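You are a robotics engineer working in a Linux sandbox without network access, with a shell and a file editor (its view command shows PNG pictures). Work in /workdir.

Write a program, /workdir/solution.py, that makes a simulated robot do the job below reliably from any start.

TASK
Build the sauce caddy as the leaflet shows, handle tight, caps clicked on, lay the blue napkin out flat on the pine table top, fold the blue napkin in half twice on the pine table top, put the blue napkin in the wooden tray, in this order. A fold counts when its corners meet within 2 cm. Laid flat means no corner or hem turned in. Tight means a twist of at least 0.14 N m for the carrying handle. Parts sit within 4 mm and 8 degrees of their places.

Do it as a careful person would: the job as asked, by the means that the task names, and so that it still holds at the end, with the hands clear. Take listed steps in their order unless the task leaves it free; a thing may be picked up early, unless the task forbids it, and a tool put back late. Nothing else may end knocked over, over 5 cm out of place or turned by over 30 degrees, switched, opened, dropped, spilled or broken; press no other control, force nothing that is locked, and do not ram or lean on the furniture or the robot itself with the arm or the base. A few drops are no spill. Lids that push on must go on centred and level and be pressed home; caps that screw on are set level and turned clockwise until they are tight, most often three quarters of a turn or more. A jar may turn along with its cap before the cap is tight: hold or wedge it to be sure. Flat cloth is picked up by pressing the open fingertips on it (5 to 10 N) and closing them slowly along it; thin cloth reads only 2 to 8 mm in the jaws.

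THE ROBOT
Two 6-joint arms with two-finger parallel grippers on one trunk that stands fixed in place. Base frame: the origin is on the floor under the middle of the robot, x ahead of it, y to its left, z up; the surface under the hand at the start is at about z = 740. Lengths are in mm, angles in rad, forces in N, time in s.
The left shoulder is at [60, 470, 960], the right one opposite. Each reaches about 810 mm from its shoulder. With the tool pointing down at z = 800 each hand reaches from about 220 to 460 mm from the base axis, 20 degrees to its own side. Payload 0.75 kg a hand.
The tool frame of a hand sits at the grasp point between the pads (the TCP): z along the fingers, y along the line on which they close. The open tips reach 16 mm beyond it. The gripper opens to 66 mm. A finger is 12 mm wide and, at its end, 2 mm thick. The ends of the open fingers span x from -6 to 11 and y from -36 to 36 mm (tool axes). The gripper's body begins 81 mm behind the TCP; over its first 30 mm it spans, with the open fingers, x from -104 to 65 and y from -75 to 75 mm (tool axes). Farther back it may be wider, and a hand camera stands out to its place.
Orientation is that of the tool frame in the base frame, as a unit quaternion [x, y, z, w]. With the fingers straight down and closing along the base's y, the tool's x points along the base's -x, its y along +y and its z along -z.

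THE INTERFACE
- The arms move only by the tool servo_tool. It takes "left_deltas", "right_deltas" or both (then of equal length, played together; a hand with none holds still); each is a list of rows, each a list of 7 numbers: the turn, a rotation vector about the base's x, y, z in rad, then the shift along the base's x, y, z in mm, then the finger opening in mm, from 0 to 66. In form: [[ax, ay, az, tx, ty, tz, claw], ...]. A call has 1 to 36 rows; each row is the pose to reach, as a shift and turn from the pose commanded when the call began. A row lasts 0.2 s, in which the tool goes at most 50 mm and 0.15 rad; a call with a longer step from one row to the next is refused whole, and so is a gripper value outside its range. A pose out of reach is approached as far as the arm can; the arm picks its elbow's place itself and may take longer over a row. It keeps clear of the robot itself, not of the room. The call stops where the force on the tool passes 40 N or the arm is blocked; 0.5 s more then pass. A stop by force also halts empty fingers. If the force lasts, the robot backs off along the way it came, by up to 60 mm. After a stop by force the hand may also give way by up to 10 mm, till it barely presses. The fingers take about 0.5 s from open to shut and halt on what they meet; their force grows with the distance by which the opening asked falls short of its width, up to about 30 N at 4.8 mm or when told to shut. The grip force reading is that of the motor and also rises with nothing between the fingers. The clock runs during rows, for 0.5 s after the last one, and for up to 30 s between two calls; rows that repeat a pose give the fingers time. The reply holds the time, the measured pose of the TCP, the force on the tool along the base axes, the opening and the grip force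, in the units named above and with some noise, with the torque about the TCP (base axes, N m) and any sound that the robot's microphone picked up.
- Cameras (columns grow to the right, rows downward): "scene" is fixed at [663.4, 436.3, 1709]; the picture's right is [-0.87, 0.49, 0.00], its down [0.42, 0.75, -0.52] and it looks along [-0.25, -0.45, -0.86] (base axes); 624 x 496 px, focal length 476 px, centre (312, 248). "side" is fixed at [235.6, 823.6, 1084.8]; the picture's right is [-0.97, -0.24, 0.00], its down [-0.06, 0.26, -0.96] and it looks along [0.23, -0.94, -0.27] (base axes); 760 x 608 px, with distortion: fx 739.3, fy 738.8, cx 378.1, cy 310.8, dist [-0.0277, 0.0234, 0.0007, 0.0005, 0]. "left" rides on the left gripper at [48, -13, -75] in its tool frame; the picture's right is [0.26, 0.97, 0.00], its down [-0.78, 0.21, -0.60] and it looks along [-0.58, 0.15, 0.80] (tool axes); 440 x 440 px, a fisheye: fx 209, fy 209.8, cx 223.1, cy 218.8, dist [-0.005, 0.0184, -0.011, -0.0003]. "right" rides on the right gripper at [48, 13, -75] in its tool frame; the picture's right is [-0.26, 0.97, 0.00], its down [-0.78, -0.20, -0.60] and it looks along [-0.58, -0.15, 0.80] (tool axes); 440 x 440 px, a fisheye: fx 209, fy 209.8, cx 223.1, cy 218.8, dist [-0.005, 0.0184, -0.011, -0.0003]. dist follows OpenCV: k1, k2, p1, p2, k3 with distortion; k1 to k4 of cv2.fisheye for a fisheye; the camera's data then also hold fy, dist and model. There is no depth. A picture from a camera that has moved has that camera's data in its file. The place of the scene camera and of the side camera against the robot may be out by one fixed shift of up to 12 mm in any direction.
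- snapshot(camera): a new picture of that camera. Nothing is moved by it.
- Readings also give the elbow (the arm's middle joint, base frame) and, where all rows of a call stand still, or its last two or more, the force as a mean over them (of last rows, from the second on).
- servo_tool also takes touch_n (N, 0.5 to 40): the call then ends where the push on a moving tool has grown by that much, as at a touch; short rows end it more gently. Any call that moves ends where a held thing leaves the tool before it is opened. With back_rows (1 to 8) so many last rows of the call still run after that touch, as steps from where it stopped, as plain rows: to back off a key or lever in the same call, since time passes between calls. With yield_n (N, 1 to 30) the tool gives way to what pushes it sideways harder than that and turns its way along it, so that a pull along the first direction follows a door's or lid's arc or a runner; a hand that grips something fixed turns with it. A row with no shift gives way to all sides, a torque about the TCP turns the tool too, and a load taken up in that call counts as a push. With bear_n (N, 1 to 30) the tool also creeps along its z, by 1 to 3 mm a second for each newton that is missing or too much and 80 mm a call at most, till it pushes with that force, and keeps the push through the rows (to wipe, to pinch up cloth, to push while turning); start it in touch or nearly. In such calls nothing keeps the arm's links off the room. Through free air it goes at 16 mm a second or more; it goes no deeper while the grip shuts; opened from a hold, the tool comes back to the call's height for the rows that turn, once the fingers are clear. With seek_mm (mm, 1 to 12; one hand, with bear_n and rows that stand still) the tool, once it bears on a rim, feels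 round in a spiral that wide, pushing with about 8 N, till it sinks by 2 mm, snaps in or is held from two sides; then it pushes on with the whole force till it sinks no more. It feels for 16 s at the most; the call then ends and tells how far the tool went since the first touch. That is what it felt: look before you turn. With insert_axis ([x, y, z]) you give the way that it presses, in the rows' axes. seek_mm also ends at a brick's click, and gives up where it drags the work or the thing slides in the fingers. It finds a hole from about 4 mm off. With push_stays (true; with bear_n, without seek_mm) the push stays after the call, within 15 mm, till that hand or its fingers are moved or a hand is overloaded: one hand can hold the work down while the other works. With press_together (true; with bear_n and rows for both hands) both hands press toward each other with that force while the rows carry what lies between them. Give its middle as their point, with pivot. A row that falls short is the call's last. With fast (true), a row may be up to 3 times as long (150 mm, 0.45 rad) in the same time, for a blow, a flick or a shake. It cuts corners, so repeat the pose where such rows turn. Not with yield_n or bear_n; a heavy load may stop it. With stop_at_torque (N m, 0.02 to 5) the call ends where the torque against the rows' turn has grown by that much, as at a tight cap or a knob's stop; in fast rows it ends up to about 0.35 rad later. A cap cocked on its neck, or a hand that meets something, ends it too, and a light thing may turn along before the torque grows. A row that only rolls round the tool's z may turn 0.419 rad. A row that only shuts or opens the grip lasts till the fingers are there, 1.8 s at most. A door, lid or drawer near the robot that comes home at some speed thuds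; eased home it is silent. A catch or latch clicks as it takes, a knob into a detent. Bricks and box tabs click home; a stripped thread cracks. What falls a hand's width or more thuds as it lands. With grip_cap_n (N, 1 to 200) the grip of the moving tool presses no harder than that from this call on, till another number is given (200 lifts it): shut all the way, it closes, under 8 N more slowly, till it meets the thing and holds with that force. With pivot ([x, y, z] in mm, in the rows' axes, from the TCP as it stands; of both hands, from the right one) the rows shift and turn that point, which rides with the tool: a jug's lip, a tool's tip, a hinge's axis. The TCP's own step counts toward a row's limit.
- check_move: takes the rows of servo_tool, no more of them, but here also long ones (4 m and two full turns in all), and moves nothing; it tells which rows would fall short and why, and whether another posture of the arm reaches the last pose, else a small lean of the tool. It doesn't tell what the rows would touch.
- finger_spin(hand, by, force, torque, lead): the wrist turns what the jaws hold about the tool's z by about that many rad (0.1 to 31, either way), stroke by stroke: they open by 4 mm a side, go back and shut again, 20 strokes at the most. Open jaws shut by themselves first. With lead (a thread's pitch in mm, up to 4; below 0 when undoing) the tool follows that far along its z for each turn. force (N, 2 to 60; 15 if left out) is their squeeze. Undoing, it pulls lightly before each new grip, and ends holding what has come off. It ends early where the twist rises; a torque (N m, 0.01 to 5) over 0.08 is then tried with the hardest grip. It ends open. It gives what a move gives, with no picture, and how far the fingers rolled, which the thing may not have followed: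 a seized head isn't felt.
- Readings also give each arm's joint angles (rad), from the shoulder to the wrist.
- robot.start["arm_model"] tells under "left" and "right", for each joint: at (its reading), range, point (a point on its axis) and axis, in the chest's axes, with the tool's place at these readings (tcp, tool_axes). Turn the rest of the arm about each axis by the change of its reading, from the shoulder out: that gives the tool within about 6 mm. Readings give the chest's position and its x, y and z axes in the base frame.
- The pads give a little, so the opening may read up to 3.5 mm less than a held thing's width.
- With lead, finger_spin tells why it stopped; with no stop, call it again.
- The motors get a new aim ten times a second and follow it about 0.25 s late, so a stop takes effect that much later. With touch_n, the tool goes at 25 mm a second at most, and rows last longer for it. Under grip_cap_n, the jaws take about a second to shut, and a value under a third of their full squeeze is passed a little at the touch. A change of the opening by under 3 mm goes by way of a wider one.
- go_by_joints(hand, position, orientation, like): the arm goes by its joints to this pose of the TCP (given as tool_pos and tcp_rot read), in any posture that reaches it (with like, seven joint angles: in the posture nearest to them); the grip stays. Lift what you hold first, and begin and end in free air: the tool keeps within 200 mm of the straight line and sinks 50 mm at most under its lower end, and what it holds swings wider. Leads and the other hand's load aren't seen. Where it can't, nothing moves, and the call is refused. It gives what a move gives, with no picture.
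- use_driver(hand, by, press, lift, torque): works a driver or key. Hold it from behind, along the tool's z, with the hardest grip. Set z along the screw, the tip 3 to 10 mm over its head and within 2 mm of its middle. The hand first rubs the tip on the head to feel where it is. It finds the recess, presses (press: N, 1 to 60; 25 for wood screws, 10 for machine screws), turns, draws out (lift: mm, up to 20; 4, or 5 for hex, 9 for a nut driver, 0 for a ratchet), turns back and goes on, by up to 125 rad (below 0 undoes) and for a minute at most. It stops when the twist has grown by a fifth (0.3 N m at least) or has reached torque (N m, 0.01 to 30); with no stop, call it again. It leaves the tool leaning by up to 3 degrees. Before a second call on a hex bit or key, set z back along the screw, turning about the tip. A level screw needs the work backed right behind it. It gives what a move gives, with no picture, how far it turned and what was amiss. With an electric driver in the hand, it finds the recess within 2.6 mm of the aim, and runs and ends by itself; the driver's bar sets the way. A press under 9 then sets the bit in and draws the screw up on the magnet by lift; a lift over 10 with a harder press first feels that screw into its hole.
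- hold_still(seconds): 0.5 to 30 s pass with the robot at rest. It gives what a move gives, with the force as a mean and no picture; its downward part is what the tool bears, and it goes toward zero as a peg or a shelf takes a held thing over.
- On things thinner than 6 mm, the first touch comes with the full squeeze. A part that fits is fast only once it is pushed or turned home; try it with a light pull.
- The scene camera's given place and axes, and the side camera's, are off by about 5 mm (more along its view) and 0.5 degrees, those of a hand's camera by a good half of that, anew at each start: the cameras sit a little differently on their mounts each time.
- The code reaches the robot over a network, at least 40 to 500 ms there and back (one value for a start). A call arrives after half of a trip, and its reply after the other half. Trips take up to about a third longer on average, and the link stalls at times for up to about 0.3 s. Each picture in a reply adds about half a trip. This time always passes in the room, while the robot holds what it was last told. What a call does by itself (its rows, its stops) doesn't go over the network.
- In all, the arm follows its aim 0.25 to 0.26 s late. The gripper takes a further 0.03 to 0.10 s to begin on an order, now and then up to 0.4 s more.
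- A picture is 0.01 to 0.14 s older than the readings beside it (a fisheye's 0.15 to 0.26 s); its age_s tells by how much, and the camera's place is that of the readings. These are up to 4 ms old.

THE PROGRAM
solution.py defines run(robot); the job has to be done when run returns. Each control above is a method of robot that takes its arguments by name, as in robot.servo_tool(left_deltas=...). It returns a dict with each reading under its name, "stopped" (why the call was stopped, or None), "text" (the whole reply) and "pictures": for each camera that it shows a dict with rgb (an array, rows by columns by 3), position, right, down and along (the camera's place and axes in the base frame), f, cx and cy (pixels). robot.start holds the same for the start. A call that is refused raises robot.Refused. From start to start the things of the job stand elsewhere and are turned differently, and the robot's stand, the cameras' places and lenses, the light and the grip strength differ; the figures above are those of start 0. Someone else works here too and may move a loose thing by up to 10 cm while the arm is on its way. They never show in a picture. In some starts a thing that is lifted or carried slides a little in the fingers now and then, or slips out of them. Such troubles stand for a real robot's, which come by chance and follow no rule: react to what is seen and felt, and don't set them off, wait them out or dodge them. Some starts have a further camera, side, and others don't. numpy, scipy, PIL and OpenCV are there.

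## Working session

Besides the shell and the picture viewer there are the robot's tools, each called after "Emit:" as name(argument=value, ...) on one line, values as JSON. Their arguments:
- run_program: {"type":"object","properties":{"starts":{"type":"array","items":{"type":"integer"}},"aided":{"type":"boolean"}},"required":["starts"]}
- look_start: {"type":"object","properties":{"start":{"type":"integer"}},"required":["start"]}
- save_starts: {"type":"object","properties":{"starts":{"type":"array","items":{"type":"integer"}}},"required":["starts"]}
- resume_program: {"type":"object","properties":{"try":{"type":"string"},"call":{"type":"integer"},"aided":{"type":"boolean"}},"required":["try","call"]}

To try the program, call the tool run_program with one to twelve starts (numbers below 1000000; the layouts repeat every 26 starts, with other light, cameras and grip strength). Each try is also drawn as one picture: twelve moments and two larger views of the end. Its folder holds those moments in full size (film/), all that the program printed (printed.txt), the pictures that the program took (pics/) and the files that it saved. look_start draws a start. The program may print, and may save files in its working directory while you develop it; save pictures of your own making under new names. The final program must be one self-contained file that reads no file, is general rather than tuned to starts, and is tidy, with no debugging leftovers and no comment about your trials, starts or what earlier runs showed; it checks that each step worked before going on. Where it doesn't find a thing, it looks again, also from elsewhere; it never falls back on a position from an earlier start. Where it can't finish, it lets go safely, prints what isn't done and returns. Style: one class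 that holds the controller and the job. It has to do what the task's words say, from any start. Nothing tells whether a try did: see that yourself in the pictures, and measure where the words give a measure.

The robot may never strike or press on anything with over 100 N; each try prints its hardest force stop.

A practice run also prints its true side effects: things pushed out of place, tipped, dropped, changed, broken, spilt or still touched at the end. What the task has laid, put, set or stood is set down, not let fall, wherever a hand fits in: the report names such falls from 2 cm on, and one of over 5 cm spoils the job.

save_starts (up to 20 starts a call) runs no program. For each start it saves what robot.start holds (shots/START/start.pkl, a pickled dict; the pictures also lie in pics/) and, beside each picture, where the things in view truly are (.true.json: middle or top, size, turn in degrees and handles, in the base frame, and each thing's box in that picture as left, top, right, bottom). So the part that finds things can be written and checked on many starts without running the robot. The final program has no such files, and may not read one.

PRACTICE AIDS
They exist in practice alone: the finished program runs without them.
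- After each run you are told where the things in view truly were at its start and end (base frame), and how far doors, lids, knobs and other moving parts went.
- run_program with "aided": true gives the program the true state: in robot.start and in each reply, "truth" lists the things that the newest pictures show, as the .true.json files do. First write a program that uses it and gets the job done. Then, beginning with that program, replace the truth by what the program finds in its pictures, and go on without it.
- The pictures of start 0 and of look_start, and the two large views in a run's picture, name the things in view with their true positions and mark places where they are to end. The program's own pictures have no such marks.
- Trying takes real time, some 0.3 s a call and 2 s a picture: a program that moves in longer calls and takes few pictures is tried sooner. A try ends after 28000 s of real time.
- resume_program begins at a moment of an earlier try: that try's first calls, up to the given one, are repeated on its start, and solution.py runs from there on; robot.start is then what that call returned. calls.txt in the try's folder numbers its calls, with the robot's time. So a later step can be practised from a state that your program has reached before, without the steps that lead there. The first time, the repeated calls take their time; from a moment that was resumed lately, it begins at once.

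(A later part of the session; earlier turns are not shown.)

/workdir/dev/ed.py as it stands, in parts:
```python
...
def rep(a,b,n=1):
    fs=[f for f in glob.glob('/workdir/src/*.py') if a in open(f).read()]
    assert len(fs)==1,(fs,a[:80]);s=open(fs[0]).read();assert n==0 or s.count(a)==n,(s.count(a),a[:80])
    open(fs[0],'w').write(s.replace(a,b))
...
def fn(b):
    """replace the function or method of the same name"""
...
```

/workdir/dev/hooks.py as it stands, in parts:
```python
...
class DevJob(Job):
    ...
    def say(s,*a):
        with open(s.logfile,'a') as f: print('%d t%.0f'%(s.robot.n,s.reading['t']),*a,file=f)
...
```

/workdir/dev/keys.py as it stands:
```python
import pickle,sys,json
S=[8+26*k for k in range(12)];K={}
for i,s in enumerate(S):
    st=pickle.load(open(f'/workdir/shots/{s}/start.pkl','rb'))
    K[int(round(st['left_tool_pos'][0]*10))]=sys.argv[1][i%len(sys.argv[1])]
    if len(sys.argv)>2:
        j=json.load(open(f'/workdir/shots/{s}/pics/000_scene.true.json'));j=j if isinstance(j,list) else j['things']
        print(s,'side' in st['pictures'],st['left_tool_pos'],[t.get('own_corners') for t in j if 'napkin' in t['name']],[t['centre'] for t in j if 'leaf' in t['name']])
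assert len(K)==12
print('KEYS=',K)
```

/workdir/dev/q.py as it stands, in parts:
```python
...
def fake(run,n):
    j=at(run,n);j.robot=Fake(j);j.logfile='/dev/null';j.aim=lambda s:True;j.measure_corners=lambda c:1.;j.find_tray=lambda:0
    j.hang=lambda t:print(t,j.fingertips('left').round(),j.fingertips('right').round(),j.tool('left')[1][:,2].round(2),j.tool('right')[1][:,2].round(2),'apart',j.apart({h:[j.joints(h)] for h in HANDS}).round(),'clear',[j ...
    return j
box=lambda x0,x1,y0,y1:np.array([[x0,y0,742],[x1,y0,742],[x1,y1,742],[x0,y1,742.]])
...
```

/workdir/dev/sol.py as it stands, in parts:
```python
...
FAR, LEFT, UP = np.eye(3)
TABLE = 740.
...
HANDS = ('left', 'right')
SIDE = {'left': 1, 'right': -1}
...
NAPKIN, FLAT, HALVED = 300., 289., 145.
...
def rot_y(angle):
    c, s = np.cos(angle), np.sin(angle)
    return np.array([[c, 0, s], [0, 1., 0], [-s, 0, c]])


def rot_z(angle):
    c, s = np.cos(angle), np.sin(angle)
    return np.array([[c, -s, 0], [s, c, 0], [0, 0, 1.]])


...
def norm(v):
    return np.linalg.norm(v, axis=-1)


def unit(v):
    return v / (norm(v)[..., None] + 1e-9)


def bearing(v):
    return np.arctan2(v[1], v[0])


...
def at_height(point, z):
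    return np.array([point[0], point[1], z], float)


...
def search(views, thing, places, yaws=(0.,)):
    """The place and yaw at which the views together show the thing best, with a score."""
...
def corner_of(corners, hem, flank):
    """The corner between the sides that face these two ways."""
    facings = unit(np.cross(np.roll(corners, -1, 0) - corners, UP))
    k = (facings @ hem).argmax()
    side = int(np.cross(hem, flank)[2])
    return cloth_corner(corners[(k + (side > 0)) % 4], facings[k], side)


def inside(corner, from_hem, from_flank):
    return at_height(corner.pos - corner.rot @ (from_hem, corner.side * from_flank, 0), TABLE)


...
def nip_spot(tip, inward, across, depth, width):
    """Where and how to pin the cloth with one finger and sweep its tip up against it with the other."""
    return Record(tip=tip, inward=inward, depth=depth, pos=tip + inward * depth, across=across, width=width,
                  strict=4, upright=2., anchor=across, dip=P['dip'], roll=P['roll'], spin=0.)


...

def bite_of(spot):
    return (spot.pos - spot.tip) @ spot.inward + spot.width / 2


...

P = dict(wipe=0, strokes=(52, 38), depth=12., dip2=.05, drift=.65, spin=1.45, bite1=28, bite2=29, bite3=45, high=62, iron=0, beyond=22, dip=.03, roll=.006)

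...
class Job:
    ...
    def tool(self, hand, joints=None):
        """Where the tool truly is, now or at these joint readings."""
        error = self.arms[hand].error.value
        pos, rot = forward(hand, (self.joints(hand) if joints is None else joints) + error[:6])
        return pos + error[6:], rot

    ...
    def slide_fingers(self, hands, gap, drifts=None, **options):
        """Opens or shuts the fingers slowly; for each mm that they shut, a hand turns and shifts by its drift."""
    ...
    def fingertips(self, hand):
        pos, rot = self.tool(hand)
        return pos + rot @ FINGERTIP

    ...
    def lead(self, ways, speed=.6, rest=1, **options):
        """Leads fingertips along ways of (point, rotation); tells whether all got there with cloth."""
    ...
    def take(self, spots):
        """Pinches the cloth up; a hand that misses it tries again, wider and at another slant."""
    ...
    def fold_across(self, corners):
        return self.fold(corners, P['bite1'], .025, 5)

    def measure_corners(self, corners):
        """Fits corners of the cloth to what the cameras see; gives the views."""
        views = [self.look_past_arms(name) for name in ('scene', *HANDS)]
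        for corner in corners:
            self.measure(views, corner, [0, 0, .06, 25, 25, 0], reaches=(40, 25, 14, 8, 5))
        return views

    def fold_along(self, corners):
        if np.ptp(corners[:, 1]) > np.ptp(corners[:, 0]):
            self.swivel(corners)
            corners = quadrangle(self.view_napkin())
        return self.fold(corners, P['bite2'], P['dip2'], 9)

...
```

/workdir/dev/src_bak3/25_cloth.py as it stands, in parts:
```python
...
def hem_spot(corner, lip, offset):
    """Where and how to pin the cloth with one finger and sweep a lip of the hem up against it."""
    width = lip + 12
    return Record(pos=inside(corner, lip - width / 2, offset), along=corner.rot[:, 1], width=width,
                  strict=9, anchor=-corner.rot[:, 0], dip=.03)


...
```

```bash
cd /workdir/dev; cat > md.py <<'EOF'
"""nip mode in fold 1 against features"""
import sys,glob,re,numpy as np
rows=[]
for r in range(80,99):
 for d in sorted(glob.glob(f'/workdir/runs/{int(r):03d}_start*'),key=lambda d:int(d.split('start')[1])):
    step='';L={};S={};A={};cnt={};tilt=[0,0]
    try:lines=open(d+'/log.txt').readlines()
    except:continue
    for i,l in enumerate(lines):
        if m:=re.search(r'STEP (\w+)',l):
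            step=m[1];ix=np.argsort(C[:,0]);near=sorted(ix[:2],key=lambda i:-C[i,1]);far=sorted(ix[2:],key=lambda i:-C[i,1]);V=C;cnt={'left':0,'right':0};cur=None
        elif m:=re.search(r'LANDED ({.*})',l):
            e=eval(m[1]);L.update(e)
            for h in e:cnt[h]=cnt.get(h,0)+1
        elif m:=re.search(r'SHUT ({.*})',l):S.update(eval(m[1]))
        elif m:=re.search(r'^(\d+) .*(?:HANG|NAP) (\w+) (\[\[.*?\]\])',l):
            C=np.array(eval(m[3]),float);t=re.search(r'tips \[(.*?)\] \[(.*?)\].* g (.*)',l)
            if step=='fold_across' and m[2]=='held':
                cur=[]
                tl=re.findall(r'-?\d\.\d+',lines[i+1].split('TILT')[1]) if 'TILT' in lines[i+1] else [9,9]
                for k,h in enumerate(('left','right')):
                    T=np.array(t[k+1].split(),float)
                    cur.append([r,int(d.split('start')[1]),k,V[far[k],2]-741,cnt[h],L[h][3],S[h][3],float(tl[k]),C[far[k],2]-T[2],float(t[3].split()[k])])
            if step=='fold_across' and m[2]=='off' and cur:
                for k in (0,1):rows.append(cur[k]+[np.linalg.norm(C[far[k]]-C[near[k]])])
R=np.array(rows);np.set_printoptions(suppress=True,linewidth=200,precision=3)
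up=R[:,8]>6
print(len(R),'up',up.mean(),'err up',np.percentile(R[up,-1],[50,80,95]),'loop',np.percentile(R[~up,-1],[50,80,95]))
for name,c in (('run',0),('start',1),('hand',2),('z0',3),('count',4)):
    print(name,[(v,int((R[:,c]==v).sum()),int(up[R[:,c]==v].sum())) for v in np.unique(R[:,c]).astype(int).tolist()])
F=R[R[:,3]<1]
for name,c in(('landed dip',5),('shut dip',6),('tilt',7),('gap',9)):
    print(name,'up',np.sort(F[F[:,8]>6,c]),'loop',np.percentile(F[F[:,8]<=6,c],[5,25,50,75,95]))
EOF
python3 md.py
```

```text
66 up 0.30303030303030304 err up [10.207 13.841 19.586] loop [21.621 27.857 36.947]
run [(88, 10, 1), (89, 14, 5), (90, 24, 9), (91, 18, 5)]
start [(8, 6, 2), (34, 8, 3), (60, 4, 2), (86, 6, 2), (112, 8, 3), (138, 6, 2), (164, 4, 1), (190, 6, 1), (216, 6, 0), (242, 4, 2), (268, 4, 1), (294, 4, 1)]
hand [(0, 33, 13), (1, 33, 7)]
z0 [(0, 47, 5), (1, 1, 0), (2, 3, 2), (3, 3, 2), (4, 2, 1), (5, 2, 2), (6, 1, 1), (8, 1, 1), (9, 2, 2), (10, 2, 2), (11, 1, 1), (12, 1, 1)]
count [(1, 64, 20), (2, 1, 0), (3, 1, 0)]
landed dip up [0.02  0.021 0.024 0.028 0.03 ] loop [0.017 0.021 0.024 0.027 0.031]
shut dip up [0.051 0.053 0.054 0.054 0.055] loop [0.042 0.046 0.05  0.053 0.057]
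tilt up [-0.3  -0.15 -0.15 -0.15  9.  ] loop [-0.3  -0.3  -0.15  9.    9.  ]
gap up [1.3 1.6 1.7 1.7 1.8] loop [1.3   1.525 1.6   1.9   2.195]
```

```bash
cd /workdir; ls runs/085_start8; for r in 078 079 080 081 082 083 084 085 086 087 088 089; do echo "$r: $(ls -d runs/${r}_* | wc -l) $(cat runs/${r}_*/log.txt | grep -o 'STEP.*' | sort | uniq -c | tr '\n' ';' | cut -c1-300)"; done; grep -l -i "gather" dev/src_bak*/*.py; ls -la --time-style=full-iso dev | grep src_bak | awk '{print $7,$9}' | sort | tail -12
```

```text
078: 1       1 STEP fold_across;      1 STEP fold_along;      1 STEP tray;
079: 12       3 STEP fold_across A;      5 STEP fold_across B;      3 STEP fold_along A;      5 STEP fold_along B;      7 STEP tray;
080: 12       4 STEP fold_across A;      6 STEP fold_across B;      4 STEP fold_along A;      6 STEP fold_along B;     10 STEP tray;
081: 1       1 STEP fold_along;
082: 1 
083: 1       1 STEP fold_along;
084: 1 
085: 1 
086: 1       1 STEP fold_along;
087: 1       1 STEP fold_along;      1 STEP tray;
088: 12       3 STEP fold_across A;      2 STEP fold_across B;      3 STEP fold_along A;      2 STEP fold_along B;      5 STEP tray;
089: 12       3 STEP fold_across A;      4 STEP fold_across B;      3 STEP fold_along A;      4 STEP fold_along B;      7 STEP tray;
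dev/src_bak10/25_cloth.py
dev/src_bak10/85_napkin.py
dev/src_bak11/25_cloth.py
dev/src_bak11/85_napkin.py
dev/src_bak12/25_cloth.py
dev/src_bak12/85_napkin.py
dev/src_bak13/25_cloth.py
dev/src_bak13/85_napkin.py
dev/src_bak14/25_cloth.py
dev/src_bak14/85_napkin.py
dev/src_bak5/25_cloth.py
dev/src_bak9/25_cloth.py
dev/src_bak9/85_napkin.py
04:09:03.242884567 src_bak11
04:29:32.465897812 src_bak12
04:40:17.507465840 src_bak13
04:48:24.642785164 src_bak14
04:55:31.781092074 src_bak15
05:26:32.144906118 src_bak16
05:59:05.937878554 src_bak17
06:30:11.943279196 src_bak18
19:25:44.215988502 src_bak1
21:05:11.665474426 src_bak2
22:37:49.086054916 src_bak3
23:52:15.484265845 src_bak4ls: cannot access 'runs/085_start8': No such file or directory
```

```bash
cd /workdir; ls runs/080_start8; for b in 9 11 13; do echo "=== $b"; grep -n -i "gather" dev/src_bak$b/*.py | cut -c1-200; done; sed -n '/def fold_across/,/def draw_into/p' dev/src_bak13/85_napkin.py | head -90; for r in $(seq 52 77); do echo -n "$r:$(ls -d runs/0${r}_* | wc -l),$(cat runs/0${r}_*/log.txt | grep -c 'STEP') "; done
```

```text
calls.txt
film
film.png
log.txt
ol.pkl
pics
printed.txt
rec.pkl
solution.py
states.pkl
top_0070.png
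top_0092.png
top_0126.png
top_0168.png
top_0208.png
top_0244.png
top_0280.png
top_0314.png
=== 9
dev/src_bak9/25_cloth.py:145:def gather_spot(corners, side, width, lead):
dev/src_bak9/85_napkin.py:320:    def gather(self, spots):
dev/src_bak9/85_napkin.py:350:        """Gathers the cloth up along its middle, so that it hangs in two halves, and lays it down so."""
dev/src_bak9/85_napkin.py:355:        spots = {hand: gather_spot(corners, SIDE[hand], width, lead) for hand in HANDS}
dev/src_bak9/85_napkin.py:359:        if not self.gather(spots):
=== 11
dev/src_bak11/25_cloth.py:159:def gather_spot(pos, across):
dev/src_bak11/25_cloth.py:167:    return gather_spot((near + far) / 2 - along * 3 + np.cross(along, UP) * side * P['in'], along)
dev/src_bak11/85_napkin.py:322:    def gather(self, spots):
dev/src_bak11/85_napkin.py:394:        """Gathers the cloth up along its middle, so that it hangs in two halves, and lays it down so."""
dev/src_bak11/85_napkin.py:403:        if not (self.hover(spots) and self.gather(spots)):
=== 13
dev/src_bak13/25_cloth.py:158:def gather_spot(pos, across):
dev/src_bak13/25_cloth.py:166:    return gather_spot((near + far) / 2 - along * 3 + np.cross(along, UP) * side * P['in'], along)
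dev/src_bak13/85_napkin.py:322:    def gather(self, spots):
dev/src_bak13/85_napkin.py:400:        """Gathers the cloth up along its middle, so that it hangs in two halves, and lays it down so."""
dev/src_bak13/85_napkin.py:409:        if not (self.hover(spots) and self.gather(spots)):
    def fold_across(self, corners):
        """Takes the near corners up, draws the cloth out away from the robot, and half of it back."""
        def ways(*stations):
            ends = [inside(target, depth, 0) for target, depth in zip(targets, held)]
            frame = (np.mean(ends, 0), rot_z(bearing(ends[0] - ends[1]) - np.pi / 2))
            half = min(span, norm(ends[0] - ends[1]) - P['narrow']) / 2
            return {hand: [compose(frame, (np.array([x, SIDE[hand] * half, z]), rots[hand]))
                           for x, z in stations] for hand in HANDS}

        if not self.take({hand: fold_spot(corner_of(corners, -FAR, LEFT * SIDE[hand]), *P['nip']) for hand in HANDS}):
            return False
        rots = self.lift(HANDS, 120) and self.hang_out(self.bench - FAR * 150)
        if not rots:
            return False
        self.tauten()
        span, held = self.span(), (14, 14)
        for _ in range(3):
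            targets = [cloth_corner(self.bench + (-115, SIDE[hand] * FLAT / 2, 2), -FAR, -SIDE[hand]) for hand in HANDS]
            if not (self.lead(ways((-85, 310)), rest=3)
                    and self.lead(ways((20, 255), (150, 150), (192, 128), (240, 70), (272, 14)), .5)):
                return False
            self.hang('far')
            farthest = [self.fingertips(hand) for hand in HANDS]
            if not self.lead(ways((240, 58), (155, 125)), .4, rest=2):
                return False
            self.hang('half')
            share = self.measure_corners(targets)
            self.say('FREE', round(share, 2), norm(targets[0].pos - targets[1].pos).round())
            if share > P['share'] and abs(norm(targets[0].pos - targets[1].pos) - FLAT) < 14:
                break
        self.say('LENGTH', [norm(tip - target.pos).round() for tip, target in zip(farthest, targets)])
        held = [np.clip(FLAT - norm(tip - target.pos), 14, 45) for tip, target in zip(farthest, targets)]
        if not self.lead(ways((80, 108), (40, 72)), .35, rest=2):
            return False
        self.measure_corners(targets)
        self.hang('back')
        if not (self.lead(ways((14, 34), (3, 16)), .3, rest=2) and self.lead(ways((0, 7)), .3)):
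            return False
        self.hang('down')
        self.release(HANDS, dict.fromkeys(HANDS, np.r_[0, 0, 0, FAR * P['anchor']]))
        self.hang('off')
        self.napkin = self.bench
        self.smooth_corners({hand: stroke_spot(target, depth + 14) for hand, target, depth in zip(HANDS, targets, held)})
        return True

    def measure_corners(self, corners):
        """Fits corners of the cloth to what the cameras see; gives the least share of edge found in place."""
        views = [self.look_past_arms(name) for name in ('scene', *HANDS)]
        return min([self.measure(views, corner, [0, 0, .06, 25, 25, 0], reaches=(40, 25, 14, 8, 5))
                    for corner in corners])

    def fold_along(self, corners):
        """Gathers the cloth up along its middle, so that it hangs in two halves, and lays it down so."""
        def ways(*stations):
            return {hand: [(self.bench + (x, SIDE[hand] * self.span() / 2, z), rot_y(lean) @ rot)
                           for x, z, lean in stations] for hand, rot in rots.items()}

        if np.ptp(corners[:, 1]) > np.ptp(corners[:, 0]):
            self.swivel(corners)
            corners = quadrangle(self.view_napkin())
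        spots = {hand: waist_spot(corners, SIDE[hand]) for hand in HANDS}
        if not (self.hover(spots) and self.gather(spots)):
            return False
        rots = {hand: rot_z(-bearing(spot.across)) @ spot.rot for hand, spot in spots.items()}
        if not (self.lift(HANDS, 120, .5) and self.lead(ways((-60, 145, 0), (-130, 140, .1)), .5, rest=2)):
            return False
        self.hang('hung')
        if P['taut']:
            self.tauten()
        if not self.lead(ways((-125, 120, .3), (-60, 75, .6), (5, 26, .65), (22, 13, .6)), .4):
            return False
        self.hang('down')
        self.slide_fingers(HANDS, 30., dict.fromkeys(HANDS, np.r_[0, 0, 0, -FAR / 2]))
        self.lead({hand: [(self.fingertips(hand) + (x, 0, z), self.tool(hand)[1]) for x, z in ((P['wipe'], 8), (P['wipe'], 100))]
                   for hand in HANDS}, .4)
        self.hang('off')
        self.napkin = self.bench
        return True

    def swivel(self, corners):
        """Slides the napkin round by a quarter turn under the fingertips."""
        spots = {hand: press_spot(inside(corner_of(corners, FAR * SIDE[hand], LEFT * SIDE[hand]), 25, 30))
                 for hand in HANDS}
        if not self.hover(spots):
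            return
        self.touch_down(spots, 3)
        start = (corners.mean(0), corner_of(corners, FAR, LEFT).rot)
        way = between(start, (at_height(self.bench, start[0][2]), rot_z(np.pi / 2)), 4)
        self.lead({hand: [compose(pose, compose(invert(start), (self.fingertips(hand), self.upright(hand))))
                          for pose in way] for hand in HANDS}, .4, **bearing_down(3))
52:0,0 53:12,0 54:1,0 55:12,0 56:12,35 57:1,3 58:12,32 59:1,1 60:1,1 61:1,1 62:1,2 63:1,0 64:1,2 65:1,1 66:1,0 67:1,1 68:1,0 69:1,0 70:1,0 71:1,0 72:1,0 73:1,0 74:1,0 75:1,0 76:1,0 77:12,34 ls: cannot access 'runs/052_*': No such file or directory
cat: 'runs/052_*/log.txt': No such file or directory
```

```bash
cd /workdir/dev; cp -r ../src src_bak19; cat > e.py <<'EOF'
from ed import *
rep('''def bite_of(spot):''','''def hem_spot(corner, offset, bite, dip):
    """The nip that takes all layers of a hem, this far from a corner."""
    inward = -corner.rot[:, 0]
    spot = nip_spot(inside(corner, 0, offset), inward, inward, (bite - 5) / 2, bite + 5.)
    spot.dip, spot.roll = dip, .001
    return spot


def bite_of(spot):''')
fn('''
    def fold(self, corners, hands, offset, dip, thickness):
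        """Takes the far hem up, this far from its corners, and turns it over onto the near one."""
        def ways(*stations):
            ends = {hand: inside(targets[hand], bite_of(spot) + P['short'], offset) for hand, spot in spots.items()}
            spin = bearing(targets['left'].pos - targets['right'].pos) - bearing(moving['left'].pos - moving['right'].pos)
            if len(hands) == 2:
                chord = ends['left'] - ends['right']
                excess = unit(chord) * max(norm(chord) - norm(starts['left'] - starts['right']) - 4, 0)
                ends = {hand: end - excess * SIDE[hand] / 2 for hand, end in ends.items()}
            return {hand: [(at_height(start + (ends[hand] - start) * share, TABLE + z),
                            rot_y(-P['pitch'] * share ** 2) @ rot_z(spin * share) @ spots[hand].rot) for share, z in stations]
                    for hand, start in starts.items()}

        moving = {hand: corner_of(corners, FAR, LEFT * SIDE[hand]) for hand in HANDS}
        targets = {hand: corner_of(corners, -FAR, LEFT * SIDE[hand]) for hand in HANDS}
        spots = {hand: hem_spot(moving[hand], offset, P['bite1'], dip) for hand in hands}
        if not self.take(spots):
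            return False
        self.hang('held')
        self.say('TILT', [spot.rot[2, 0].round(2) for spot in spots.values()])
        starts = {hand: self.fingertips(hand) for hand in hands}
        if not self.lead(ways((.08, 50), (.25, 95), (.5, 118)), .4, rest=2):
            return False
        self.hang('up')
        self.measure_corners(targets.values())
        if not self.lead(ways((.66, 106), (.8, 80)), .35, rest=2):
            return False
        self.measure_corners(targets.values())
        self.hang('over')
        if not (self.lead(ways((.93, 50), (1, 24)), .35, rest=2) and self.lead(ways((1, thickness + 3)), .3)):
            return False
        self.hang('down')
        self.slide_fingers(hands, 30.)
        self.hang('open')
        self.lead({hand: [(at_height(self.fingertips(hand) - FAR * way, TABLE + z), self.tool(hand)[1])
                          for way, z in ((16, thickness + 3), (34, thickness + 12), (40, 100))] for hand in hands}, .3)
        self.hang('off')
        self.napkin = corners.mean(0) - FAR * HALVED / 2
        return True
''')
rep("self.fold(corners, P['bite1'], .025, 5)","self.fold(corners, HANDS, P['off1'], .027, 5)")
rep("self.fold(corners, P['bite2'], P['dip2'], 9)","self.fold(corners, ['left'], P['off2'], P['dip2'], 9)")
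rep("P = dict(","P = dict(off1=45, off2=50, short=2, pitch=0., ")
rep("bite1=28","bite1=26")
EOF
python3 e.py; sed -i '1s/.*/P.update(dict(A=dict(off1=45,off2=50),B=dict(off1=68,off2=68))[key])/' body
sed -i '$d' body
(python3 keys.py AB; cat x2.py body) > t.py; python3 build.py dev t.py; cat > q3.py <<'EOF'
from q import *
import sol
def F(n):
    j=fake('079_start8',n);j.measure_corners=lambda c:[0,0,0];return j
for off in (45,68):
  sol.P.update(off1=off,off2=off)
  j=F(220);print(j.fold_across(box(275,565,-165,125)))
  j=F(233);print(j.fold_along(box(270,560,-3,142)))
EOF
python3 q3.py | cut -c1-200; grep -n "def hang" -A16 hooks.py cx.py | cut -c1-220
```

```text
held [535.  78. 762.] [ 538. -117.  764.] [-0.05 -0.48 -0.88] [-0.06  0.3  -0.95] apart 57.0 clear [array([46.]), array([52.])]
up [415.  80. 852.] [ 417. -120.  851.] [-0.03 -0.48 -0.87] [-0.03  0.3  -0.95] apart 64.0 clear [array([136.]), array([140.])]
over [349.  79. 818.] [ 350. -119.  818.] [-0.03 -0.48 -0.88] [-0.03  0.3  -0.95] apart 60.0 clear [array([100.]), array([106.])]
down [303.  80. 748.] [ 303. -120.  748.] [-0.02 -0.48 -0.88] [-0.03  0.3  -0.95] apart 62.0 clear [array([32.]), array([37.])]
open [303.  80. 748.] [ 303. -120.  748.] [-0.02 -0.48 -0.88] [-0.03  0.3  -0.95] apart 62.0 clear [array([32.]), array([37.])]
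off [267.  75. 850.] [ 264. -118.  845.] [-0.01 -0.5  -0.87] [-0.02  0.31 -0.95] apart 61.0 clear [array([76.]), array([79.])]
True
held [533.  94. 762.] [ 284. -601. 1048.] [-0.07 -0.48 -0.87] [ 0.02 -0.01 -1.  ] apart 649.0 clear [array([38.]), array([212.])]
up [412.  96. 852.] [ 284. -601. 1048.] [-0.05 -0.49 -0.87] [ 0.02 -0.01 -1.  ] apart 594.0 clear [array([133.]), array([212.])]
over [345.  96. 817.] [ 284. -601. 1048.] [-0.05 -0.48 -0.88] [ 0.02 -0.01 -1.  ] apart 592.0 clear [array([97.]), array([212.])]
down [300.  94. 760.] [ 284. -601. 1048.] [-0.03 -0.49 -0.87] [ 0.02 -0.01 -1.  ] apart 608.0 clear [array([43.]), array([212.])]
open [300.  94. 760.] [ 284. -601. 1048.] [-0.03 -0.49 -0.87] [ 0.02 -0.01 -1.  ] apart 608.0 clear [array([43.]), array([212.])]
off [262.  93. 843.] [ 284. -601. 1048.] [-0.03 -0.5  -0.87] [ 0.02 -0.01 -1.  ] apart 556.0 clear [array([70.]), array([212.])]
True
held [541.  62. 762.] [538. -94. 762.] [-0.04 -0.64 -0.77] [-0.06  0.48 -0.87] apart 83.0 clear [array([39.]), array([46.])]
up [416.  57. 852.] [417. -96. 852.] [-0.03 -0.65 -0.76] [-0.03  0.48 -0.87] apart 83.0 clear [array([122.]), array([136.])]
over [350.  58. 816.] [350. -96. 817.] [-0.02 -0.64 -0.77] [-0.03  0.48 -0.88] apart 81.0 clear [array([83.]), array([101.])]
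down [304.  56. 749.] [303. -97. 748.] [-0.02 -0.65 -0.76] [-0.02  0.48 -0.88] apart 80.0 clear [array([27.]), array([32.])]
open [304.  56. 749.] [303. -97. 748.] [-0.02 -0.65 -0.76] [-0.02  0.48 -0.88] apart 80.0 clear [array([27.]), array([32.])]
off [268.  51. 853.] [265. -95. 848.] [-0.   -0.67 -0.75] [-0.01  0.49 -0.87] apart 79.0 clear [array([68.]), array([74.])]
True
held [532.  71. 762.] [ 284. -601. 1048.] [-0.07 -0.48 -0.87] [ 0.02 -0.01 -1.  ] apart 629.0 clear [array([45.]), array([212.])]
up [411.  74. 852.] [ 284. -601. 1048.] [-0.05 -0.48 -0.87] [ 0.02 -0.01 -1.  ] apart 572.0 clear [array([136.]), array([212.])]
over [345.  73. 818.] [ 284. -601. 1048.] [-0.05 -0.48 -0.88] [ 0.02 -0.01 -1.  ] apart 570.0 clear [array([101.]), array([212.])]
down [298.  74. 752.] [ 284. -601. 1048.] [-0.04 -0.48 -0.88] [ 0.02 -0.01 -1.  ] apart 589.0 clear [array([36.]), array([212.])]
open [298.  74. 752.] [ 284. -601. 1048.] [-0.04 -0.48 -0.88] [ 0.02 -0.01 -1.  ] apart 589.0 clear [array([36.]), array([212.])]
off [261.  71. 849.] [ 284. -601. 1048.] [-0.03 -0.49 -0.87] [ 0.02 -0.01 -1.  ] apart 535.0 clear [array([75.]), array([212.])]
True
```

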